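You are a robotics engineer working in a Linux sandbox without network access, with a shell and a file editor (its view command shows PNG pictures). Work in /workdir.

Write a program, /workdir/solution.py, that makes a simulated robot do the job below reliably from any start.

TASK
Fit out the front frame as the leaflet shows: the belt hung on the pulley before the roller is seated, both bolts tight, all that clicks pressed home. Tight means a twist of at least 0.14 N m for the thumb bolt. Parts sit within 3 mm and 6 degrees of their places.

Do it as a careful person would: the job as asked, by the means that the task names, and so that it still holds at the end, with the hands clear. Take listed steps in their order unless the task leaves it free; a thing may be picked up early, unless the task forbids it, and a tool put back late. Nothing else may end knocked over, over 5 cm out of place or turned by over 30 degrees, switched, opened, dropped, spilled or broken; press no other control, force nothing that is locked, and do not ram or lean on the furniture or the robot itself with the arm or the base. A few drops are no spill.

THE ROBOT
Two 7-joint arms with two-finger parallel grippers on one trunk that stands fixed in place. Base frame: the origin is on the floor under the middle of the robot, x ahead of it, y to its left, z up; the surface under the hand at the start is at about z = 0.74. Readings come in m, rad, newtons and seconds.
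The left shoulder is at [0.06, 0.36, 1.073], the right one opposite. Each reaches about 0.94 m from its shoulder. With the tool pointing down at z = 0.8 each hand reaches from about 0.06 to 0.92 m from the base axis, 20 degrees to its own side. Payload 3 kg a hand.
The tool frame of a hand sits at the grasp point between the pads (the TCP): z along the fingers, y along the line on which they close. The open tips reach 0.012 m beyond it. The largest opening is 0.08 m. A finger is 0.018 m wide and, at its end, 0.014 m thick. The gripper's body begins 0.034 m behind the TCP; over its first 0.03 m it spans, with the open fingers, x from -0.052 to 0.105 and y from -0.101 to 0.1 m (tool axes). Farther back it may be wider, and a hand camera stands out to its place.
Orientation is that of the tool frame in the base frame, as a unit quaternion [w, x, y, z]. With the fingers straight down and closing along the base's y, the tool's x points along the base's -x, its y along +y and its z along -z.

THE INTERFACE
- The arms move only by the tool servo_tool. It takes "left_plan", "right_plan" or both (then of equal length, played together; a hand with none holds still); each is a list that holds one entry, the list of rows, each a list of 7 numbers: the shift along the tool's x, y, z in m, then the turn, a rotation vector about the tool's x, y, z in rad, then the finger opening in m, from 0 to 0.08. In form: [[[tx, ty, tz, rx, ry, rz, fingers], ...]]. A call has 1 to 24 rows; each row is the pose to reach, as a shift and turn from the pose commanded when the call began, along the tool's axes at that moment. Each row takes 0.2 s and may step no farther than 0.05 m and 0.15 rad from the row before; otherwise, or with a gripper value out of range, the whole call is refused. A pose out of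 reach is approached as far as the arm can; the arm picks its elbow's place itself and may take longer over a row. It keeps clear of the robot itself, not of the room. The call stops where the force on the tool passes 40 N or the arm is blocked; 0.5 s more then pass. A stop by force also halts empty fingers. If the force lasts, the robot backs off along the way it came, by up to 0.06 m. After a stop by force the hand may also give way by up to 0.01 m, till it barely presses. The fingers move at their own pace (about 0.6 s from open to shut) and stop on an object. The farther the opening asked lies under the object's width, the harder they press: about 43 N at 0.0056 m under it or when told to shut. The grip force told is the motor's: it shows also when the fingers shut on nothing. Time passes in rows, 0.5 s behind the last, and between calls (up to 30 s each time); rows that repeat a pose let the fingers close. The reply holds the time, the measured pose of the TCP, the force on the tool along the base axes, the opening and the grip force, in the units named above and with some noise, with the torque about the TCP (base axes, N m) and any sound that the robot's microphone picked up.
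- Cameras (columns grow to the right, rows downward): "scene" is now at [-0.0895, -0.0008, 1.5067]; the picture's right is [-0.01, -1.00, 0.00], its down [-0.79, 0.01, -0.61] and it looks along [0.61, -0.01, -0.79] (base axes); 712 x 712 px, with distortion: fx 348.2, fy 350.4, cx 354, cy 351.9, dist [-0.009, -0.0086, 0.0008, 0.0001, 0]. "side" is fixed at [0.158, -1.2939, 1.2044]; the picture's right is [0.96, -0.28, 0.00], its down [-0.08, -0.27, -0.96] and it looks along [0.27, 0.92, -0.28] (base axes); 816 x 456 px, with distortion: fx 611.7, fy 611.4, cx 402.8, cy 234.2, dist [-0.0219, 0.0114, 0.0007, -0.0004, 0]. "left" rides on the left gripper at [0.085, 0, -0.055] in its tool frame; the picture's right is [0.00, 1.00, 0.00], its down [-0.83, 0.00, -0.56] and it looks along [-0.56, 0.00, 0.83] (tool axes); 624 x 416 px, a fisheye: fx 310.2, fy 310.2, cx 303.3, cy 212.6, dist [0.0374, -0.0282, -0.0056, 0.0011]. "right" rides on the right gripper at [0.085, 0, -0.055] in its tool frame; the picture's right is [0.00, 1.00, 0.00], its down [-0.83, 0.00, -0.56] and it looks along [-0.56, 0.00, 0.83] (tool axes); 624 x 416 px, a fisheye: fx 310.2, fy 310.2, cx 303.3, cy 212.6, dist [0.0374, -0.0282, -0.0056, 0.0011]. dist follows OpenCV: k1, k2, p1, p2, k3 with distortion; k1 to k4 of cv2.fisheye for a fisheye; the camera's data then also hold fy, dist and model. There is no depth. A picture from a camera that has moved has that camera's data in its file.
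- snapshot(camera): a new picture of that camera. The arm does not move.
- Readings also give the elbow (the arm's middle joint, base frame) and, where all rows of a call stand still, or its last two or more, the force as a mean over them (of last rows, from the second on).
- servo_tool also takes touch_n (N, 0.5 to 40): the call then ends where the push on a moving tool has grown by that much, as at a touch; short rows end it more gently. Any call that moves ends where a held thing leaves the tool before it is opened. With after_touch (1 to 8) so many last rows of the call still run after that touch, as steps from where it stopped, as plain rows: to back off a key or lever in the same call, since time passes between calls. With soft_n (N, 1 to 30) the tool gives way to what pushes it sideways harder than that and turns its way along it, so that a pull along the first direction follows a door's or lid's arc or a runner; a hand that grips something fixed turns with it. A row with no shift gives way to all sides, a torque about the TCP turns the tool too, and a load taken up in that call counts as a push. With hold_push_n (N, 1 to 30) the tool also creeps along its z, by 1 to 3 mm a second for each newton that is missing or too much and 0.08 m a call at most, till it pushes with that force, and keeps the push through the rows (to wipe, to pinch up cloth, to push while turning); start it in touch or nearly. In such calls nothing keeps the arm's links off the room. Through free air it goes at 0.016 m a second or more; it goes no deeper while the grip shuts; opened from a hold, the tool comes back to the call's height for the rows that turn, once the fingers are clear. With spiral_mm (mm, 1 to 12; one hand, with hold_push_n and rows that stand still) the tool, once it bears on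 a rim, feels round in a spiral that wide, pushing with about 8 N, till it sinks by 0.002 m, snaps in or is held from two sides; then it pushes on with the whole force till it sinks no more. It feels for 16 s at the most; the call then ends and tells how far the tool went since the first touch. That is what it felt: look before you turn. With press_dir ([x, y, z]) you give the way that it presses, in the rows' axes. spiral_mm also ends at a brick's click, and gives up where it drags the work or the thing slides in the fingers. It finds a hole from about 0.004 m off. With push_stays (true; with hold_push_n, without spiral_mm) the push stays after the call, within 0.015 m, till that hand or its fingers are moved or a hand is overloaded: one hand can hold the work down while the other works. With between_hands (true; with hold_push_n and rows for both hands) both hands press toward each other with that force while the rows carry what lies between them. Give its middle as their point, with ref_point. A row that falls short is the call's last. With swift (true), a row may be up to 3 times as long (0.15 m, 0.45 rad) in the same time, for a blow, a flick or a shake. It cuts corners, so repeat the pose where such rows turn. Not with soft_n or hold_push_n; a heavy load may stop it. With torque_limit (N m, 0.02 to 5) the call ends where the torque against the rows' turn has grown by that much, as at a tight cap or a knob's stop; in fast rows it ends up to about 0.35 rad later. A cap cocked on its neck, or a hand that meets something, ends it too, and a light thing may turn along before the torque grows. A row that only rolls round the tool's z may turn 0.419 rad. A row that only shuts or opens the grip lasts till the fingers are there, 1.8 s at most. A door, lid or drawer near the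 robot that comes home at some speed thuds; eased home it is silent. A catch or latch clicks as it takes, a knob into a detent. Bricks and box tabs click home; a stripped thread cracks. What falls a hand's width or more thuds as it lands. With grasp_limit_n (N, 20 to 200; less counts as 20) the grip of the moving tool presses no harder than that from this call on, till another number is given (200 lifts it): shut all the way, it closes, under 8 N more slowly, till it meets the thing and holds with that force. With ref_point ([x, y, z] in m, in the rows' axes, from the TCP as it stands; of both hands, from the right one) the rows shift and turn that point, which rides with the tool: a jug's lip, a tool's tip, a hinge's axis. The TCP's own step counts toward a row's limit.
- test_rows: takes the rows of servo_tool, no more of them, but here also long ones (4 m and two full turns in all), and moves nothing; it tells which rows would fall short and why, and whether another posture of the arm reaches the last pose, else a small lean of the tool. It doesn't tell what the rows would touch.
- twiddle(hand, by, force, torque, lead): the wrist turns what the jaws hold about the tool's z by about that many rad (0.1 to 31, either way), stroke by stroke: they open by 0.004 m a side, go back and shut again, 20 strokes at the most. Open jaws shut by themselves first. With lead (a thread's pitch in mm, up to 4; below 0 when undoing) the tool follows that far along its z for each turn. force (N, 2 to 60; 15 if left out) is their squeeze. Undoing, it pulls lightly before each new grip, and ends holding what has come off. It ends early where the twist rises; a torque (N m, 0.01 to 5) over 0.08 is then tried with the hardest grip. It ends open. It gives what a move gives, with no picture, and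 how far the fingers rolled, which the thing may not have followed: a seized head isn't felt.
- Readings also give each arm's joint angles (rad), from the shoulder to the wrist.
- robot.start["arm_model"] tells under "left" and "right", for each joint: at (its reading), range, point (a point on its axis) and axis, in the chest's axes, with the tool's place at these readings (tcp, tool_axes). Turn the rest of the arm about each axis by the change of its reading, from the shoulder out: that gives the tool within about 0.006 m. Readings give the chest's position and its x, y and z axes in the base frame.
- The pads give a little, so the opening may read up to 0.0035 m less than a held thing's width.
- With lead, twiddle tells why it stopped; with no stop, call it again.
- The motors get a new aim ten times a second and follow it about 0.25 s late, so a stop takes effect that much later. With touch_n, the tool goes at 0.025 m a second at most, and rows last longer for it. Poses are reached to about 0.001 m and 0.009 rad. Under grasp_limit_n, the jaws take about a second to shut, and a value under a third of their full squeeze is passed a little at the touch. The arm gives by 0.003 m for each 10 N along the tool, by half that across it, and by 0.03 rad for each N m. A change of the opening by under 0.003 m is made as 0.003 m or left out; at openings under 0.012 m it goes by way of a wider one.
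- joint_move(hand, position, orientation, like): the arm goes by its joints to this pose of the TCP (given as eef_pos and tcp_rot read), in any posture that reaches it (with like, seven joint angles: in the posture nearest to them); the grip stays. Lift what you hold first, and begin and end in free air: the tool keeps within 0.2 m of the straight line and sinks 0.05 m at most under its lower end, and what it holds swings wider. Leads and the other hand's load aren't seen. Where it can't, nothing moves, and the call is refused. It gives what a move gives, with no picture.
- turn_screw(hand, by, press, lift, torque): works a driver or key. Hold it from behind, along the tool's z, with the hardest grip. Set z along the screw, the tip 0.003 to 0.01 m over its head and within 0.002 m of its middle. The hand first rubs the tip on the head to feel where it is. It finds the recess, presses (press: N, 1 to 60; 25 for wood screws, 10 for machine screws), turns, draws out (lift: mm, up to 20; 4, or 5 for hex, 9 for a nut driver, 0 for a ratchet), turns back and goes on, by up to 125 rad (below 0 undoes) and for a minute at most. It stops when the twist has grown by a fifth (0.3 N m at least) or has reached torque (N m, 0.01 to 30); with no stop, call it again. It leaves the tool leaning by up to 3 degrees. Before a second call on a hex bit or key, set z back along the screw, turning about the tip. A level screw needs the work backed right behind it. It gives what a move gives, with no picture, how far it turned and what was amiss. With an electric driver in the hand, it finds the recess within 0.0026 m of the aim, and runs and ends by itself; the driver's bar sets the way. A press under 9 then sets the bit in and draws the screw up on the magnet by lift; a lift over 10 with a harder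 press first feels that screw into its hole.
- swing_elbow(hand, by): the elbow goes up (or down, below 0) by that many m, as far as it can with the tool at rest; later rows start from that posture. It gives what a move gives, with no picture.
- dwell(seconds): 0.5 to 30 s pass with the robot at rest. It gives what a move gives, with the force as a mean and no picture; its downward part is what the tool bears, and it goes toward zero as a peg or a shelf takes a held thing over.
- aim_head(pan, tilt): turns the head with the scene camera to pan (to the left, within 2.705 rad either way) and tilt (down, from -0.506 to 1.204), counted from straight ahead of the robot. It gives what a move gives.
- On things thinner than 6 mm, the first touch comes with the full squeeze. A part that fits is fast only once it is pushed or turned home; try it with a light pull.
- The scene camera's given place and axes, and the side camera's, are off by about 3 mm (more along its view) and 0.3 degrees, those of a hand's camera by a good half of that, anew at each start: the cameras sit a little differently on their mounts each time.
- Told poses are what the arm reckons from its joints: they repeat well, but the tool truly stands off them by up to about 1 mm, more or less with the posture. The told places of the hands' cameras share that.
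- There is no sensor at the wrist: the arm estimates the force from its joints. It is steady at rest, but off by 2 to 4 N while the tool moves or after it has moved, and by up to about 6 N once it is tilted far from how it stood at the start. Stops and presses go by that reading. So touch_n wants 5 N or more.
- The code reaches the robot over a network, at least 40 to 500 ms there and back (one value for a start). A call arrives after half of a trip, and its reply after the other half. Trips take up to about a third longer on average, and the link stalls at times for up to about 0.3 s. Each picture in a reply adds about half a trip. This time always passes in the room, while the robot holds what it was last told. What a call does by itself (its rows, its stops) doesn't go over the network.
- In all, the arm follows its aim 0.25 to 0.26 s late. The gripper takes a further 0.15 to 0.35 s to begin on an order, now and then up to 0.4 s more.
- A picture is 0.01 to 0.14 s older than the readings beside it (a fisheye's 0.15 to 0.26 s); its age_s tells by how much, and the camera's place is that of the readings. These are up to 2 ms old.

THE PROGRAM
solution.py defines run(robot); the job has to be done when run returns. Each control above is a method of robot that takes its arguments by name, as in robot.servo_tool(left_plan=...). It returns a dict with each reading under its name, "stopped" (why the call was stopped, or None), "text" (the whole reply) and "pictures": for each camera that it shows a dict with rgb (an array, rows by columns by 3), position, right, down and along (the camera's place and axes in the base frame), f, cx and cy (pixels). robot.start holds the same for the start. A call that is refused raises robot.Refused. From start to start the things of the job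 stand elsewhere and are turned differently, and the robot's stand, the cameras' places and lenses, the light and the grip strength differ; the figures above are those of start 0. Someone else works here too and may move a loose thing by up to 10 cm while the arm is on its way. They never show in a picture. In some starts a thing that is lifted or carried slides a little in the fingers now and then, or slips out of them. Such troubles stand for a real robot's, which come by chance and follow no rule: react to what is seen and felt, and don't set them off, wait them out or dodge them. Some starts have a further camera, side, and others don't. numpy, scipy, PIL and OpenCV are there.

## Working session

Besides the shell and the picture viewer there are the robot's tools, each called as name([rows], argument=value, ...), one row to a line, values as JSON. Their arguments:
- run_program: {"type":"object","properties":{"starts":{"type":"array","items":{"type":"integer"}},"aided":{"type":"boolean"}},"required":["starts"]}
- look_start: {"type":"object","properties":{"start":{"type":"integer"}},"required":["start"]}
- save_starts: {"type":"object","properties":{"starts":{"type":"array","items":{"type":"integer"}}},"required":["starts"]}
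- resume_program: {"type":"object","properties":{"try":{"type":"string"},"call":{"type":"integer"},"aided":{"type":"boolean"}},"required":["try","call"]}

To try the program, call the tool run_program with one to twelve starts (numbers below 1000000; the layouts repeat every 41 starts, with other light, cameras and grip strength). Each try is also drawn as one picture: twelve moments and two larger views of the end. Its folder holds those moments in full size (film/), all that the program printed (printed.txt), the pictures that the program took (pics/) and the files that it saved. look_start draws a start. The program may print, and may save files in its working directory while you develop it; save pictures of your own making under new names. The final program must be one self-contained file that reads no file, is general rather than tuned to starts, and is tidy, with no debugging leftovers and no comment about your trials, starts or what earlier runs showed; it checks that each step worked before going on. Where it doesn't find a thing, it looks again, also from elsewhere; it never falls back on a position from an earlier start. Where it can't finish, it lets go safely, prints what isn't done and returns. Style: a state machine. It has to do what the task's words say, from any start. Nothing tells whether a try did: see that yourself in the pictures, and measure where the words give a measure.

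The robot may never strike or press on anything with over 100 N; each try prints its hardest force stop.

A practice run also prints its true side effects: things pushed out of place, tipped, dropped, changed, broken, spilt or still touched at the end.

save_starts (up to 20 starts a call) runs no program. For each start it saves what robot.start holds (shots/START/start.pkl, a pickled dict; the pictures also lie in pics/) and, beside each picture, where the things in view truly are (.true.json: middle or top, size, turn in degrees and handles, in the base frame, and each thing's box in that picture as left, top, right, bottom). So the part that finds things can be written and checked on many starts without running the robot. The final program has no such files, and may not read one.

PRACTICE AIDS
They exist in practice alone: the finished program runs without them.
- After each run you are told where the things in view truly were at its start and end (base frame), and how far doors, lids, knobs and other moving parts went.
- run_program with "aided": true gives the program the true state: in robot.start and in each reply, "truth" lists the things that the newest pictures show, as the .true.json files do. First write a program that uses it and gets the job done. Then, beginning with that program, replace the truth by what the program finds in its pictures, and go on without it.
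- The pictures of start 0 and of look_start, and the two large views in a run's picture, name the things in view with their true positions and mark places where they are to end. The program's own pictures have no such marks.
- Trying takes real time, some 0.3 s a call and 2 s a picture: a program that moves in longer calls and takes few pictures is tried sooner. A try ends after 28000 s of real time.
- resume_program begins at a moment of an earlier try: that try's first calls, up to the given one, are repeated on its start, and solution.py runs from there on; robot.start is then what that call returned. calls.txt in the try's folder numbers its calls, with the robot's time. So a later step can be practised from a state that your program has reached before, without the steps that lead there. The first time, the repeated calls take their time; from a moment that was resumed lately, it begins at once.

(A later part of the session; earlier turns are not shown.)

```bash
cd /workdir/dev; cat src/35_find.py
```

```text
# ------------------------------------------------------------------ finding things

SIGHT_RANGE = 0.4       # from how far a hand's camera still tells the parts apart
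CELL = 6 * MM
HEADINGS = np.arange(0, 180, 15) * DEG
NO_MATCH, WEAK_MATCH, FAIR_MATCH, CLEAR_MATCH = 0.5, 0.9, 1.1, 1.3


def floor_height(points):
    """The height of what a loose part would lie on: the frame's tray or the table."""
    return (np.abs(points - TRAY.centre)[..., :2] < TRAY.half[:2]).all(-1) * (TRAY.centre + TRAY.half)[2]


def floor_grid(cell):
    """Points on the floor of the work area, in rows along x and columns along y."""
    xs, ys = np.arange(-0.27 + cell / 2, 0.36, cell), np.arange(-0.468 + cell / 2, 0.468, cell)
    points = grid(xs, ys, 0).reshape(len(xs), len(ys), 3)
    return points + floor_height(points)[..., None] * Z


FLOOR = floor_grid(CELL)


def resting(shape, attitude):
    """The pose in which a shape, turned so, rests on the origin."""
    return shifted(attitude, -Body(shape, attitude).foot)


def find_frame(view):
    """The pose of the bench axes in the base axes, roughly: a dark U with a light table in and around it."""
    dark = np.concatenate([grid(ticks(30, 15) + 35, ticks(180, 30), 35), grid(100, ticks(210, 30), 70),
                           grid(ticks(100, 20), (-210, 210), 65)]) * MM
    light = np.concatenate([grid((-70, -40, -10), ticks(170, 34), 0), grid(ticks(120, 30) + 40, (-275, 275), 0),
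                            grid(150, ticks(200, 40), 60)]) * MM
    navy = cv2.GaussianBlur(view.paint(NAVY), (0, 0), 2)
    poses = [pose((x, y, TABLE_HEIGHT), yaw * Z)
             for x, y, yaw in grid(0.62 + ticks(0.27, 0.015), ticks(0.3, 0.015), ticks(20, 5) * DEG)]
    contrast = [view.sample(navy, view.project(apply_each(poses, points))).mean(1) for points in (dark, light)]
    return nudge(FRAME, poses[np.argmax(contrast[0] - contrast[1])], [view], [], 36 * MM, 7 * DEG)


def find_leaflet(view):
    """The pose of the leaflet, roughly: a sheet that leans back, with print inside a blank margin."""
    ink = np.minimum(cv2.morphologyEx(view.rgb.mean(2), cv2.MORPH_BLACKHAT, np.ones((7, 7))) / 30, 1)
    ink = cv2.GaussianBlur(ink, (0, 0), 2.5)
    inside = grid(0, ticks(190, 38), 170 + ticks(100, 25)) * MM
    outside = np.concatenate([grid(0, (-235, 235), 170 + ticks(100, 20)), grid(0, ticks(200, 25), 325)]) * MM
    poses = [pose((x, y, 0), yaw * Z) @ LEAFLET_LEAN
             for x, y, yaw in grid(0.2 + ticks(0.1, 0.0125), ticks(0.25, 0.0125), ticks(25, 5) * DEG)]
    contrast = [view.sample(ink, view.project(apply_each(poses, points))).mean(1) for points in (inside, outside)]
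    return poses[np.argmax(contrast[0] - contrast[1])]


def nudge(shape, place, views, others, reach, turn):
    """The pose near this one, by a level shift and a turn about the vertical, that suits the views best."""
    sights, steps = sights_of(Body(shape, place), views, others), ticks(reach, 3 * MM)
    return max((best_shift(sights, turned(place, yaw * Z, place[:3, 3]), grid(steps, steps, 0))
                for yaw in ticks(turn, 1 * DEG)), key=itemgetter(1))[0]


def likely_places(painted, paint, floor, views, others):
    """Points of a floor where the views show a patch of a paint, or else of strange edges, in about the size of
    a body. Each comes with how clear the patch is, the clearest first."""
    fine, lift, sums = floor_grid(CELL / 2), (painted.top if paint and paint.on_top else painted.centre[2]) * Z, 0
    fine[..., 2] = np.kron(floor[..., 2], np.ones((2, 2)))
    for view in views:
        image = view.paint(paint) if paint else view.strange(others)
        seen = cv2.resize(view.shows(floor + lift, others) / (view.pixel_size(floor) / MM) ** 2, fine.shape[1::-1])
        sums += np.dstack([seen * view.sample(image, view.project(fine + lift)), seen])
    steps = ticks(painted.shape.radius + 15 * MM, CELL / 2)
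    cells = grid(steps, steps, 0)
    ring = np.round(np.linalg.norm(cells, axis=1) / (1.5 * MM)).astype(int)

    def mean_over(area):
        kernel = (np.bincount(ring, area) / np.maximum(np.bincount(ring), 1))[ring] / area.sum()
        total = cv2.filter2D(sums, -1, kernel.reshape(len(steps), -1), borderType=cv2.BORDER_CONSTANT)
        return total[..., 0] / (total[..., 1] + 0.05)

    inner, near, far = (np.isfinite(painted.hit(painted.centre + 9 * Z, unit(cells - 9 * Z), grow * MM))
                        for grow in ((0.5, 5, 14) if paint else (3, 9, 18)))
    response = mean_over(inner) - mean_over(far & ~near)
    peaks = (response == cv2.dilate(response, np.ones((7, 7)))) & (response > 0.12)
    found = sorted(zip(response[peaks], fine[peaks]), key=itemgetter(0), reverse=True)[:12]
    least = 0.3 * (painted.shape.high - painted.shape.low).min()
    return [(clarity, place) for clarity, place in found if gaps(place + painted.centre[None] * Z, others, 2 * least) > least]


def likely_points(kind, views, others):
    """The same for the middle of a part that may lie on its side or on top of something else: clarity, cue and point."""
    above = FLOOR.reshape(-1, 3) * (1, 1, 0) - 99 * Z
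    depth = np.min([body.hit(99 * Z, unit(above)) for body in others if body.shape not in (LEAFLET_STAND, ROLLER.shape)], 0)
    tops = np.dstack([FLOOR[..., :2], np.maximum(99 + depth * unit(above)[:, 2], 0).reshape(FLOOR.shape[:2])])
    standing, lying = (Body(kind.shape.painted, resting(kind.shape, pose(turn=angle * X))) for angle in (0, 90 * DEG))
    ways = [(0.6, lying, None, FLOOR), (0.5, lying, None, tops)]
    if kind.paint:
        ways += [(1, standing, kind.paint, FLOOR), (1, lying, kind.paint, FLOOR), (0.7, lying, kind.paint, tops)]
    return [(trust * clarity, paint, place + body.centre * Z) for trust, body, paint, floor in ways
            for clarity, place in likely_places(body, paint, floor, views, others)]


@dataclass
class Match:
    """A pose for a part, how well the views agree with it, and how much of the part the best one shows."""
    pose: np.ndarray
    score: float
    share: float

    @property
    def absent(self):
        return self.share > 0.3 and self.score < NO_MATCH + 0.1


def judged(sights, place):
    return Match(place, agreement(sights, [place])[0], max((s.share for s in sights), default=0))


def settle(kind, guess, views, others, reach, yaws=(0,)):
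    """Match a resting part near a guess: shifted by up to reach, and turned by about one of the yaws."""
    def sights_at(T):
        return sights_of(Body(kind.shape, T), views, others, kind.paint)

    def spun(T, angles):
        return [turned(T, yaw * Z, apply(T, kind.shape.centre)) for yaw in ((0,) if kind.spins(T) else angles)]

    steps = ticks(reach, 1.5 * MM)
    place, _ = max((best_shift(sights_at(T), T, grid(steps, steps, 0)) for T in spun(guess, yaws)), key=itemgetter(1))
    sights, steps = sights_at(place), ticks(min(reach, kind.shape.radius / 8), 1 * MM)
    fine = ticks(min(9 * DEG, 10 * MM / kind.shape.radius), 1.7 * MM / kind.shape.radius)
    place, _ = max((best_shift(sights, T, grid(steps, steps, 0)) for T in spun(place, fine)), key=itemgetter(1))
    sights, spread = sights_at(place), spread_of((2, 2, 0.2), (0.1, 0.1, 0.01 if kind.spins(place) else 4))
    return judged(sights, fit(sights, place, place, spread, pose(apply(place, kind.shape.centre)))[0])


def locate(kind, guess, views, others, reach):
    """Match a part close to a guess. The roller, which its cradle and its seat keep in line, is told by its end."""
    if kind is not ROLLER:
        return settle(kind, guess, views, others, reach)
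    match = settle(ROLLER_END, guess, views, [*others, Body(ROLLER.shape.painted, guess)], 2 * reach)
    shift = apply(match.pose - guess, ROLLER_END.shape.centre)
    return Match(shifted(guess, shift * Y), match.score, match.share)


def candidates(kind, views, others):
    """Matches of a kind of part wherever it may be, the likelier places first."""
    if kind.paint and not kind.stands:
        for _, place in likely_places(Body(kind.shape.painted, ORIGIN), kind.paint, FLOOR, views, others)[:5]:
            match = settle(kind, pose(place), views, others, 5 * MM + kind.shape.radius / 6, HEADINGS)
            if off_edge(match.pose[:3, 3]) > 6 * MM:
                yield match


@cache
def attitudes(kind):
    """Turns that cover the ways in which a part may lie: on each face at every heading, and leaning."""
    found, alike = [], np.array([turn @ roll for turn in kind.turns for roll in kind.rolls])[:, :3, :3]
    known = np.zeros((1, 3, 3))
    for tilt, spin in itertools.product((0, 180, 90, 30, 150, 60, 120), (0, 90)):
        for yaw in range(0, 360, 30 if tilt % 90 else 15):
            turn = pose(turn=yaw * DEG * Z) @ pose(turn=tilt * DEG * Y) @ pose(turn=spin * DEG * Z)
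            if (known * turn[:3, :3]).sum((1, 2)).max() < 1 + 2 * np.cos(10 * DEG):
                found.append(turn @ pose(-kind.shape.centre))
                known = np.concatenate([known, turn[:3, :3] @ alike])
    return found


def hollowness(kind, place, views, others):
    """Whether the views show the dark inside of a part where its mouth would be, from -1 to 1."""
    if not kind.mouth:
        return 0
    points, bodies = apply(place, kind.mouth.skin(3 * MM)), [*others, Body(kind.shape, place)]
    shades = np.concatenate([view.sample(view.shades, view.project(points[view.shows(points, bodies)])) for view in views])
    return np.clip((0.07 - np.percentile(shades.mean(1), 25)) / 0.04, -1, 1) if len(shades) > len(points) / 2 else 0


def locate_fallen(kind, point, views, others, last, fell):
    """Match a part that rests anyhow near a point. Where it looks alike either way up, the way it was last decides."""
    def sights_at(T, among=views):
        return sights_of(Body(kind.shape, T), among, others, kind.colour)

    def unsupported(place, shift=0):
        return np.abs(gaps(apply(place, kind.shape.rims) + shift, others, 8 * MM).min(-1))

    def tried(start):
        resting_shifts = shifts[unsupported(start, shifts[:, None]) < 2.5 * MM]
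        return best_shift(sights_at(start, coarse), start, resting_shifts) if len(resting_shifts) else (start, 0)

    def refined(place, rounds, spread):
        for among in rounds:
            place, _ = fit(sights_at(place, among), place, place, spread, pose(apply(place, kind.shape.centre)))
        return place

    def polished(place, turn):
        start = turned(place, turn, apply(place, kind.shape.centre))
        start, _ = best_shift(sights_at(start), start, grid(*3 * [ticks(6, 1.2)]) * MM)
        return refined(start, (views, views), spread_of(1, 5))

    def merit(place):
        sights, same_way_up = sights_at(place), place[:3, 2] @ (Z if last is None else last[:3, 2])
        length = sum(len(sight.points) * sight.spacing / MM for sight in sights)
        return (agreement(sights, [place])[0] + 0.35 * np.log(1 + length) + (0.003 if fell else 0.03) * same_way_up
                + 0.15 * hollowness(kind, place, views, others) - 0.1 * max(unsupported(place) / MM - 1.5, 0))

    step = (3 if kind.shape.radius < 30 * MM else 4) * MM
    coarse, shifts = [view.shrunk(3) for view in views], grid(ticks(6, 1) * step, ticks(6, 1) * step, ticks(15, 3) * MM)
    others = [body for body in others if np.linalg.norm(body.centre - point) < body.shape.radius + kind.shape.radius + 0.1]
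    starts = sorted((tried(shifted(T, point)) for T in attitudes(kind)), key=itemgetter(1))
    places = [refined(T, (coarse, coarse, views), spread_of(3, 10)) for T, _ in starts[-24:]]
    upright = settle(kind, pose(point * (1, 1, 0) + floor_height(point) * Z), views, others, 6 * step, HEADINGS).pose
    best = max(upright, *places, key=merit)
    best = max((polished(best, 9 * DEG * axis) for axis in (0 * Z, X, -X, Y, -Y, Z, -Z)), key=merit)
    best = max(best, turned(best, np.pi * best[:3, 0], apply(best, kind.shape.centre)), key=merit)
    best = upright if tilt_of(best) < 20 * DEG and merit(upright) > merit(best) - 0.1 else best
    best = min((best @ roll for roll in kind.rolls), key=tilt_of)
    return judged(sights_at(best) if unsupported(best) < 4 * MM else [], best)


def locate_roller(views, others):
    """Match the roller wherever it lies between its cradle and its seat: its pulley first, then the direction
    in which its far end rests on something, then the roll of its flats."""
    def sights_at(shape, T, among=views):
        return sights_of(Body(shape, T), among, others, ROLLER.paint)

    def end_at(T):
        return judged(sights_of(Body(ROLLER_END.shape, T), views, [*others, Body(ROLLER.shape.painted, T)]), T)

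    def aligned(place):
        for among in coarse, views:
            pivot = place @ pose(PULLEY_END.centre)
            places = np.array([turned(place, turn, pivot[:3, 3]) for turn in grid(ticks(10, 0.5), 0, ticks(12, 1)) * DEG])
            unsupported = np.abs(gaps(apply_each(places, far_half), others, 10 * MM).min(1))
            place = places[np.argmax(agreement(sights_at(ROLLER.shape, place, among), places) - 0.03 * unsupported / MM)]
            place = max((end_at(place @ pose(turn=roll * DEG * Y)) for roll in ticks(90, 6)), key=attrgetter("score")).pose
            place, _ = fit(sights_at(ROLLER.shape, place, among), place, place, spread_of(2, (0.1, 4, 1)), pivot)
        place = min((place @ roll for roll in ROLLER.rolls), key=tilt_of)
        place = next((shifted(line, place[:3, 3] * Y) for line in (CRADLE, ROLLER_SEAT) if in_line(place, line)), place)
        whole = judged(sights_at(ROLLER.shape, place), place)
        note("   roller", p6(place), whole.score, end_at(place).score)  #DBG
        return replace(whole, score=(2 * whole.score + end_at(place).score) / 3)

    far_half = ROLLER.shape.skin[ROLLER.shape.skin[:, 1] > 0]
    coarse, shifts = [view.shrunk(2) for view in views], grid(ticks(18, 3), ticks(48, 3), ticks(20, 4)) * MM
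    starts = [best_shift(sights_at(PULLEY_END, T, coarse), T, shifts)
              for T in (at_mm(x, 0, z) for x in range(-225, 0, 35) for z in (54, 94))]
    return max((aligned(T) for T, _ in sorted(starts, key=itemgetter(1))[-3:]), key=attrgetter("score"))


def locate_held(kind, expected, tool, view, others):
    """Match a part between the fingers. That it has slid or tipped there is believed only on clear evidence."""
    def sights_at(T):
        return sights_of(Body(kind.shape, T), [view], others, kind.colour)

    def refined(start):
        place = start
        for _ in range(2):
            place, _ = fit(sights_at(place), place, start, spread_of((0.7, 0.5, 0.25), (0.3, 0.7, 0.5)), pads)
        return judged(sights_at(place), place)

    def slid(angle):
        start = turned(expected, angle * tool[:3, 1], pads[:3, 3])
        return refined(best_shift(sights_at(start), start, shifts @ tool[:3, :3].T)[0])

    pads, shifts = tool @ pose(3 * MM * Z), grid(ticks(6, 1), ticks(0.7, 0.7), ticks(6, 1)) * MM
    shifts = shifts[np.linalg.norm(shifts, axis=1) < 6.2 * MM]
    matches = [refined(expected), slid(0), max(map(slid, ticks(25, 5) * DEG), key=attrgetter("score"))]
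    note("held", *[x for m in matches for x in (m.score, np.array(p6(inverse(pads) @ m.pose @ inverse(expected) @ pads))[[0, 2, 4]].tolist())])  #DBG
    locate_held.dbg = matches  #DBG
    return matches[np.argmax([match.score - doubt for match, doubt in zip(matches, (0, 0.3, 0.5))])]
```

```bash
cd /workdir/dev; cat src/50_plan.py
```

```text
# ------------------------------------------------------------------ choosing grasps

HOVER, LIFT, MOST_LEAN = 70 * MM, 25 * MM, 56 * DEG
OVER_ROLLER_END = tool_pose((0, -170 * MM, 144 * MM), 90 * DEG)
LEANS = np.array([0, -10, 10, -20, 20, -30, 28, -40, 35, -48, 42]) * DEG
REGRASP = 20    # the cost of having to set a part down and take it again
SLIDES = np.array([-25, 25, -50, 50, -75, 75]) * MM
# How a hand may be off a loose part: turned about the vertical and about its own x, and shifted along its y.
SKEWS = np.r_[grid(ticks(45, 9), (0, -10, 10, -20, 20, -27, 27), 0),
              grid(ticks(45, 15), ticks(20, 10), (-28, -20, -10, 10, 20, 28))] * (DEG, DEG, MM)


@dataclass
class Access:
    """How a hand gets to a pose from above: the poses on the way back up, and how far the fingers are open."""
    cost: float = np.inf
    way: list = None
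    opening: float = 0


@dataclass
class Transfer:
    """How a hand takes a piece and where it leaves it. The hold is the tool's pose in the piece's axes."""
    cost: float = np.inf
    hand: Hand = None
    piece: Piece = None
    hold: np.ndarray = None
    width: float = 0
    pick: Access = None
    goal: np.ndarray = None
    put: Access = None
    aside: bool = False
    hitches: int = 0

    @property
    def load(self):
        """Points of the piece in the tool's axes."""
        return apply(inverse(self.hold), self.piece.kind.shape.skin)


@cache
def holds(kind):
    """The ways to hold a kind of part, as cost, hold and width, the handiest first."""
    found = []
    for (rank, grip), lean, back, high in itertools.product(enumerate(kind.grips), LEANS, (0, 5 * MM), (0, 1)):
        spare = grip.band[1] - grip.band[0] - 8 - 5 * abs(np.sin(lean))
        if (back and not lean) or (high and spare < 4) or ((lean or high) and kind in (ROLLER, BOLT)):
            continue
        height = (grip.band[0] + high * spare + 9 * (np.cos(lean) + abs(np.sin(lean)))) * MM
        hold = tool_pose((-np.sign(lean) * back, 0, height), 0, lean) @ pose(-3 * MM * Z)
        found.append((2 * rank + abs(lean) / (14 * DEG) + 400 * back + 4 * high,
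                      pose(grip.balance * MM * Y, (grip.turn or 0) * DEG * Z) @ hold, grip.width * MM))
    return sorted(found, key=itemgetter(0))


def effort(hand, tool):
    """The cost of a pose for the arm alone."""
    strain = max(hand.strain(tool), hand.strain(shifted(tool, max(0.13 - tool[2, 3], 0) * Z)))
    turn = abs(hand.posture(tool)[-1] - hand.posture(hand.aim)[-1])
    failures = sum(distance_between(tool, T) < 40 * MM and angle_between(tool, T) < 16 * DEG for T in hand.failed_at)
    if strain > 1 or failures > 1 or tool[2, 2] > -np.cos(MOST_LEAN):
        return np.inf
    return 10 * max(strain - 0.8, 0) + 0.3 * turn + 4 * failures


def way_up(hand, tool, opening, bodies, target=None):
    """The access to one pose. To get a target out from under something, the hand may first draw back or slide level."""
    best = Access()
    if room([tool], opening, bodies) < 1.2 * MM or (spare := arm_room(hand, tool, bodies)) < 0:
        return best
    ahead = unit(tool[:3, 0] * (1, 1, 0))
    for first in [0 * Z, -25 * MM * tool[:3, 2], *np.outer(SLIDES, ahead)] if target else [0 * Z]:
        count = round(np.linalg.norm(first) / (12.5 * MM))
        cost = (count and 2 + count / 2) + max(3 - spare / (12 * MM), 0)
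        if cost >= best.cost:
            break
        leg = [2 * MM * Z + share * first for share in np.linspace(0, 1, 1 + count) if count]
        shifts = leg + [first + height * MM * Z for height in (6, 14, 24, 36, 50, 70, 95, 130)]
        poses, above = [shifted(tool, shift) for shift in shifts], shifted(tool, first + HOVER * Z)
        gap = room(poses, opening, bodies)
        if target and gap > 1.5 * MM:
            points = apply(target.pose, target.shape.skin[::3])
            points = points[points[:, 2] > target.top - 8 * MM]
            gap = min(gap, gaps(points + np.array(shifts)[:, None], bodies, 5 * MM).min() + 2 * MM,
                      2 * room([tool, *poses[:-4]], opening, [target]))
            cost += 4 * hidden(apply(above, hand.lens[:3, 3]), points, bodies).mean() ** 2
        cost += max(6 - gap / MM, 0)
        if gap > 1.5 * MM and cost < best.cost:
            best = Access(cost, [tool, *poses[:len(leg):2], above], opening)
    return best


def best_access(hand, tools, openings, bodies, target=None, limit=np.inf):
    """The cheapest access to any of some poses, with the first of the openings that there is room for."""
    best = Access()
    options = [(effort(hand, tool) + 2 * rank, tool, opening) for tool in tools for rank, opening in enumerate(openings)]
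    for cost, tool, opening in sorted(options, key=itemgetter(0)):
        if cost >= min(best.cost, limit):
            break
        access = way_up(hand, tool, opening, bodies, target)
        access.cost += cost
        best = min(best, access, key=attrgetter("cost"))
    return best


def put_access(hand, kind, tools, openings, bodies, limit=np.inf):
    """The cheapest access for setting a part down. It begins where the part is just clear of its seat."""
    access = best_access(hand, tools, np.minimum(openings, FULL_OPENING), bodies, limit=limit)
    if access.way:
        access.way[-1] = shifted(access.way[0], (kind.rim - kind.let_go + 12) * MM * Z)
    return access


def plan_transfer(hands, piece, goal, bodies):
    """The cheapest way to bring a piece to a goal in one go."""
    best, kind = Transfer(), piece.kind
    for (cost, hold, width), hand in itertools.product(holds(kind), hands):
        pick = best_access(hand, [piece.pose @ turn @ hold for turn in kind.turns], [width + 12 * MM, width + 6 * MM],
                           bodies, Body(kind.shape, piece.pose), best.cost - cost)
        if cost + pick.cost < best.cost:
            put = put_access(hand, kind, [goal @ turn @ hold for turn in kind.turns], [width + 7 * MM, width + 4 * MM],
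                             bodies, best.cost - cost - pick.cost)
            if cost + pick.cost + put.cost < best.cost:
                best = Transfer(cost + pick.cost + put.cost, hand, piece, hold, width, pick, put.way[0] @ inverse(hold), put)
    return best


def belt_way(goal, hold):
    """The tool's poses from where the belt is on the pulley back to where it is clear of the roller's end."""
    tool = goal @ hold
    return [shifted(turned(tool, row[3] * DEG * Z, tool[:3, 3]), row[:3] * MM) for row in BELT_WAY[::-1] - BELT_WAY[-1]]


def plan_threading(hands, piece, roller, bodies):
    """A way to take the belt by its wall, slanting, so that a quarter turn stands it up in front of the pulley."""
    hold = tool_pose((48.2 * MM, 0, 14.5 * MM), 90 * DEG, -45 * DEG) @ pose(-3 * MM * Z)
    tools = [piece.pose @ roll @ turn @ hold for roll in BELT.rolls for turn in BELT.turns]
    goal, best = shifted(roller @ BELT_ON_PULLEY, BELT_WAY[-1, :3] * MM), Transfer()
    put = Access(0, belt_way(goal, hold), 9 * MM)
    for hand in (hand for hand in hands if hand.strain(goal @ hold) < 1):
        pick = best_access(hand, [tool for tool in tools if tool[2, 2] < -0.5], [20 * MM], bodies, Body(BELT.shape, piece.pose))
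        best = min(best, Transfer(pick.cost, hand, piece, hold, 3 * MM, pick, goal, put), key=attrgetter("cost"))
    return best


def plan_rehanging(hands, piece, seat, bodies):
    """A way to take the belt by its two edges where it is round the roller, and to shift it into the groove."""
    alike, best = [roll @ turn for roll in BELT.rolls for turn in BELT.turns], Transfer()
    goal = min((seat @ turn for turn in alike), key=lambda place: angle_between(place, piece.pose))
    for lean, hand, turn, yaw in itertools.product((15 * DEG, 45 * DEG, 75 * DEG), hands, alike, (0, np.pi)):
        pads = tool_pose((42 + 9 * (np.cos(lean) + np.sin(lean))) * MM * X, 0, -lean)
        hold = turn @ pose(BELT.shape.centre, -90 * DEG * X) @ pads @ pose(-3 * MM * Z, yaw * Z)
        cost = 4 * lean + 8 * (1 + (piece.pose @ hold)[2, 2]) + 2 * (hand.side == LEFT)
        pick = best_access(hand, [piece.pose @ hold], [24 * MM, 16 * MM], bodies, limit=best.cost - cost)
        if pick.way:
            tools = [tool for tool in goal @ np.array(BELT.turns) @ hold if angle_between(tool, pick.way[0]) < 70 * DEG]
            put = best_access(hand, tools, [18 * MM], bodies)
            if cost + pick.cost + put.cost < best.cost:
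                best = Transfer(cost + pick.cost + put.cost, hand, piece, hold, 9 * MM, pick, put.way[0] @ inverse(hold), put)
    return best


def off_edge(points):
    """How far points are inside the table's edge."""
    return (TABLE.high - TABLE.centre - np.abs(points - TABLE.centre))[..., :2].min(-1)


def free_spots(hand, body, bodies):
    """Some places on the table with room for a part and for a hand around it, the more open and nearer ones first."""
    spots, things = FLOOR[::3, 8:-8:3].reshape(-1, 3), [b for b in bodies if b.shape is not TABLE]
    low, high = (gaps(spots * (1, 1, 0) + height * MM * Z, things, 0.13) for height in (10, 70))
    merits = low + high + np.minimum(off_edge(spots), 0.12) - 0.12 * np.linalg.norm(spots - body.centre, axis=1)
    roomy, chosen = np.min([low, high, off_edge(spots) - 30 * MM], 0) > body.shape.radius + 20 * MM, []
    for spot in spots[roomy][np.argsort(-merits[roomy])]:
        if not spot[2] and all(np.linalg.norm(spot - other) > 50 * MM for other in chosen) and effort(hand, tool_pose(spot)) < 2:
            chosen.append(spot)
    return chosen[:10]


def clears_table(tools, openings):
    """Which of these poses keep the hand off the table, with a lean that the wrist can take."""
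    fingers, rest = ((tools[:, 2, :3] @ shape.corners.T).min(1) + tools[:, 2, 3] for shape in gripper(0))
    return (fingers - np.abs(tools[:, 2, 1]) * openings / 2 > 2 * MM) & (rest > 5 * MM) & (tools[:, 2, 2] < -np.cos(MOST_LEAN))


@cache
def rests(kind):
    """Poses over the origin to leave a part in, with their costs: on a face, or leaning so little that it falls
    onto that face. Each quarter turn off upright means another regrasp."""
    found, angles = [], np.arange(-360, 361, 3) * DEG
    for axis in X, Y:
        poses = [resting(kind.shape, pose(turn=angle * axis)) for angle in angles]
        heights = apply_each(poses, kind.shape.painted.centre[None])[:, 0, 2]
        peaks, faces = (argrelextrema(heights, compare, order=3)[0] for compare in (np.greater_equal, np.less))
        for face in faces[np.abs(angles[faces]) < 181 * DEG]:
            quarters = round(abs(angles[face]) / (90 * DEG))
            for brink in peaks[peaks < face].max(), peaks[peaks > face].min():
                steps = abs(brink - face)
                found += [(REGRASP * quarters + 12 * k / steps, poses[face + k * np.sign(brink - face)])
                          for k in range(1 if kind.stands and not quarters else 1 + min(round(0.55 * steps), 11))]
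    return sorted(found, key=itemgetter(0))


def pad_contact(points, depths):
    """Where a pad that comes down y meets some points, which lie so deep inside its outline in mm, and the cost
    of that contact: the shorter and the nearer to the pad's edge, the higher."""
    level = points[:, 1].max()
    face = (points[:, 1] > level - 0.05 * MM) & (depths > 0.5)
    if not face.any() or depths[face].max() < 1.5:
        return level, np.inf
    length = np.linalg.norm(np.ptp(points[face], axis=0)) / MM
    return level, max(14 - length, 0) / 1.5 + 1.5 * max(5 - depths[face].max(), 0)


@cache
def pinches(kind):
    """All ways to hold a part by two opposite faces: the holds, widths, costs and least costs of leaving it."""
    skin = np.concatenate([solid.skin(max(1.5 * MM, kind.shape.radius / 25)) for solid in kind.shape.massive])
    found = []
    for facing, lean in itertools.product((0 * Z, 90 * DEG * X, 90 * DEG * Z)[:2 + kind.ways_round], range(0, 360, 5)):
        middle = pose(kind.shape.painted.centre, facing) @ tool_pose(0 * Z, 0, lean * DEG)
        points = apply(inverse(middle), skin)
        for x in ticks(15, 3):
            strip = points[np.abs(points[:, 0] / MM - x) < 11]
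            for z in range(-36, 7, 3):
                depths = 9 - np.abs(strip[:, ::2] / MM - (x, z)).max(1)
                near = depths > -2
                if near.any():
                    (high, one), (low, other) = (pad_contact(side * strip[near], depths[near]) for side in SIDES)
                    hold, cost = middle @ pose((x * MM, (high - low) / 2, (z - 3) * MM)), max(one, other)
                    found += [(hold, high + low, cost + np.hypot(x, z) / 15)] if cost < 12 and 10 * MM < high + low < 77 * MM else []
    holds, widths, costs = map(np.array, zip(*found))
    leaving = np.min([np.where(clears_table(rest @ holds, widths), cost, np.inf) for cost, rest in rests(kind)], 0)
    order = np.argsort(costs + leaving)[:np.isfinite(leaving).sum()]
    return holds[order], widths[order], costs[order], leaving[order]


def can_be_righted(hands, kind, place, bodies):
    """Whether a hand can lean in over the top end of a part that lies on its side."""
    tool = tool_pose(apply(place, kind.shape.centre) + 10 * MM * Z, np.arctan2(place[1, 2], place[0, 2]), -42 * DEG)
    return any(best_access(hand, [tool], [FULL_OPENING / 2], bodies).cost < 5 for hand in hands)


def plan_rest(hands, transfer, body, bodies, limit=np.inf):
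    """The transfer carried on to a free stand or a free spot on the table, where it leaves the piece as upright as it can."""
    hand, kind, hold, spots = transfer.hand, transfer.piece.kind, transfer.hold, free_spots(transfer.hand, body, bodies)
    possible = [(cost, rest) for cost, rest in rests(kind) if cost < limit and clears_table((rest @ hold)[None], transfer.width)]
    for cost, rest in possible[::2]:
        if kind.stands and tilt_of(rest) < 1 * DEG:
            stands = sorted(kind.stands, key=lambda stand: distance_between(stand, body.pose))
            choices = ([stand @ turn for turn in kind.turns] for stand in stands if fits(kind, stand, bodies))
        else:
            choices = ([pose(spot, yaw * DEG * Z) @ rest for yaw in range(0, 360, 20)] for spot in spots)
        for goals in choices:
            if abs(rest[2, 2]) < 0.7:
                goals = [goal for goal in goals if can_be_righted(hands, kind, goal, bodies)]
            put = put_access(hand, kind, [goal @ hold for goal in goals], [transfer.width + 12 * MM], bodies)
            if put.way:
                return replace(transfer, cost=transfer.cost + cost, goal=put.way[0] @ inverse(hold), put=put, aside=True)
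    return Transfer()


def seems_free(tools, openings, bodies):
    """A quick check of many poses, each with its opening: at which the hand seems to keep off the bodies."""
    free = np.ones(len(tools), bool)
    for every, (shape, gap, travel) in itertools.product((37, 5), zip(gripper(0), (1.5 * MM, 4.5 * MM), (0.5, 0))):
        if free.any():
            points = shape.skin[::every]
            outward = travel * np.sign(points[:, 1:2]) * tools[free, None, :3, 1] * openings[free, None, None]
            free[free] = gaps(apply_each(tools[free], points) + outward, bodies, 5 * MM).min(1) > gap
    return free


def loose_grasps(kind, place, bodies):
    """Grasps of a part that there seems to be room for, the most promising first, as: cost with and without the
    leaving, tool pose, hold, width and the opening needed. They may be askew, since the fingers draw the part in."""
    holds, widths, costs, leaving = pinches(kind)
    options, alike = [], np.array([place @ turn @ roll for turn in kind.turns for roll in kind.rolls[::3]])
    rises = np.einsum("aj,hjk->hak", alike[:, 2, :3], holds[:, :3, :3])
    which, way = np.nonzero((rises[..., 2] < -0.5) & (np.abs(rises[..., 1]) < 0.6))
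    pads = alike[way] @ holds[which] @ pose(3 * MM * Z)
    distinct = np.unique(np.round(pads / MM + 0.123), axis=0, return_index=True)[1]
    for yaw, tip, off in SKEWS[(SKEWS[:, 0] == 0) | (not kind.spins(place))]:
        some = distinct[::1 + len(distinct) // 1200] if yaw or tip or off else distinct
        tools, k = pads[some], which[some]
        tools[:, :3, :3] = pose(turn=yaw * Z)[:3, :3] @ tools[:, :3, :3]
        tools, wide = tools @ pose(off * Y, tip * X) @ pose(-3 * MM * Z), widths[k] + np.abs([yaw, tip, off]) @ (16 * MM, 8 * MM, 2)
        cost = costs[k] + 3 * (1 + tools[:, 2, 2]) + np.abs([yaw / (7 * DEG), tip / (3 * DEG), off / (3 * MM)]).sum()
        able = clears_table(tools, wide + 6 * MM) & (wide < FULL_OPENING - 3 * MM)
        options.append([column[able] for column in (cost, tools, k, wide)])
    cost, tools, k, wide = map(np.concatenate, zip(*options))
    for batch in np.array_split(np.argsort(cost + leaving[k]), 1 + len(k) // 500):
        for i in batch[seems_free(tools[batch], np.minimum(wide[batch] + 6 * MM, FULL_OPENING), bodies)]:
            yield cost[i] + leaving[k[i]], cost[i], tools[i], holds[k[i]], widths[k[i]], wide[i]


def plan_aside(hands, piece, bodies):
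    """A way to bring a piece that has fallen over or is hard to get at to where it stands free and more upright."""
    body, best, tries = Body(piece.kind.shape, piece.pose), Transfer(), Counter()
    for promise, cost, tool, hold, width, wide in loose_grasps(piece.kind, piece.pose, bodies):
        if promise > best.cost - 2 or tries.total() > 1500:
            break
        attitude = tuple(np.round(5 * tool[:3, 1:3]).flat)
        if tries[attitude] < 3 and room([hold], width + 5 * MM, [Body(body.shape, ORIGIN)]) > 1.7 * MM:
            tries[attitude] += 1
            openings = [w for w in np.minimum(wide + np.array([12, 6]) * MM, FULL_OPENING) if room([tool], w, [body]) > 1 * MM]
            for hand in hands:
                pick = best_access(hand, [tool], openings, bodies, body, best.cost - promise)
                if promise + pick.cost < best.cost - 1:
                    taken = Transfer(cost + pick.cost, hand, piece, hold, width, pick)
                    best = min(best, plan_rest(hands, taken, body, bodies, best.cost - taken.cost), key=attrgetter("cost"))
                    tries[attitude] += 30
    return best


def plan_belt(hands, piece, roller, bodies):
    """A way to thread the belt on, or else to bring it to a spot from which that can be done."""
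    best = plan_threading(hands, piece, roller, bodies)
    for spot in free_spots(hands[-1], Body(BELT.shape, piece.pose), bodies):
        if not best.hand and plan_threading(hands, replace(piece, pose=pose(spot)), roller, bodies).cost < 6:
            best = replace(plan_transfer(hands, piece, pose(spot), bodies), aside=True)
    return best


def plan_return(hands, roller, bodies):
    """A way to lay the roller back on its cradle. The hand leans one way to take it and the other way to leave it,
    so as to turn its flats toward level. Before it lifts, it draws the roller to where that has most room to rise."""
    def headroom(T):
        rising = apply(T, ROLLER.shape.skin) + np.outer((15, 30, 45), MM * Z)[:, None]
        return gaps(rising, bodies, 8 * MM).min() - 0.1 * np.linalg.norm(apply(T - roller.pose, ROLLER.shape.corners), axis=1).max()

    (_, plumb, width), best, most = holds(ROLLER)[0], Transfer(), 24 * DEG
    roll = np.arctan2(-roller.pose[2, 0], roller.pose[2, 2])
    clear = max((shifted(turned(roller.pose, yaw * DEG * Z, roller.pose[:3, 3]), x * MM * X)
                 for x, yaw in grid(ticks(10, 2), ticks(3, 1))), key=headroom)
    for hand, lean, yaw in itertools.product(hands, ticks(most, most / 3), (0, np.pi)):
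        hold, left = pose(turn=(lean - roll) * Y) @ plumb @ pose(turn=yaw * Z), roll - lean - np.clip(roll - lean, -most, most)
        goal = CRADLE @ pose(turn=left * Y)
        pick = best_access(hand, [roller.pose @ hold], [width + 30 * MM, width + 16 * MM], bodies)
        put = put_access(hand, ROLLER, [goal @ hold], [width + 7 * MM], bodies)
        cost = pick.cost + put.cost + 20 * abs(left) + abs(lean)
        if cost < best.cost:
            pick.way[1:] = [shifted(clear @ hold, height * Z) for height in (3 * MM, HOVER)]
            best = Transfer(cost, hand, roller, hold, width, pick, goal, put, aside=True)
    return best


def plan_step(hands, bench, piece, seat):
    """The next transfer on a piece's way to its seat: straight there if that can be done, or else to a better place
    first. What is in the way is moved: a loose part aside, the roller along its cradle and back again for the belt."""
    def plan_among(bodies):
        direct = plan_transfer(hands, piece, shifted(seat, piece.kind.let_go * MM * Z), bodies)
        return direct if direct.hand else plan_aside(hands, piece, bodies)

    def slide_to(place):
        return replace(plan_transfer(hands, roller, place, bench.bodies(roller)), aside=True)

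    roller = bench.roller
    if not (roller.fitted or in_line(roller.pose, CRADLE) or in_line(roller.pose, ROLLER_SEAT)):
        return plan_return(hands, roller, bench.bodies(roller))
    if piece.kind is BELT:
        if round_roller(piece.pose, roller.pose) or roller.fitted:
            return plan_rehanging(hands, piece, seat, bench.bodies(piece))
        if distance_between(roller.pose, CRADLE) > 3 * MM:
            return slide_to(CRADLE)
        return plan_belt(hands, piece, roller.pose, bench.bodies(piece))
    best, away = plan_among(bench.bodies(piece)), shifted(CRADLE, -np.sign(piece.pose[1, 3]) * ROLLER_PLAY * Y)
    if best.cost < 12 or best.hand and not best.aside or piece is roller:
        return best
    if in_line(roller.pose, CRADLE) and plan_among([*bench.bodies(piece, roller), Body(ROLLER.shape, away)]).cost < best.cost - 3:
        return slide_to(away)
    for other in bench.loose if not best.hand else ():
        if other is not piece and other.kind not in (BELT, ROLLER) and distance_between(other.pose, piece.pose) < 0.1:
            if plan_among(bench.bodies(piece, other)).hand:
                best = min(best, plan_aside(hands, other, bench.bodies(other)), key=attrgetter("cost"))
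    return best


def press_access(hand, point, bodies):
    """The cheapest access that sets the tips of the shut fingers on a point."""
    for lean in LEANS:
        tools = [tool_pose(point, yaw, lean) @ at_mm(-9 * np.sign(lean), 0, -12) for yaw in np.arange(0, 360, 15) * DEG]
        access = best_access(hand, tools, [0], bodies)
        if access.way:
            return access
    raise Hindered("no room to press it home")
```

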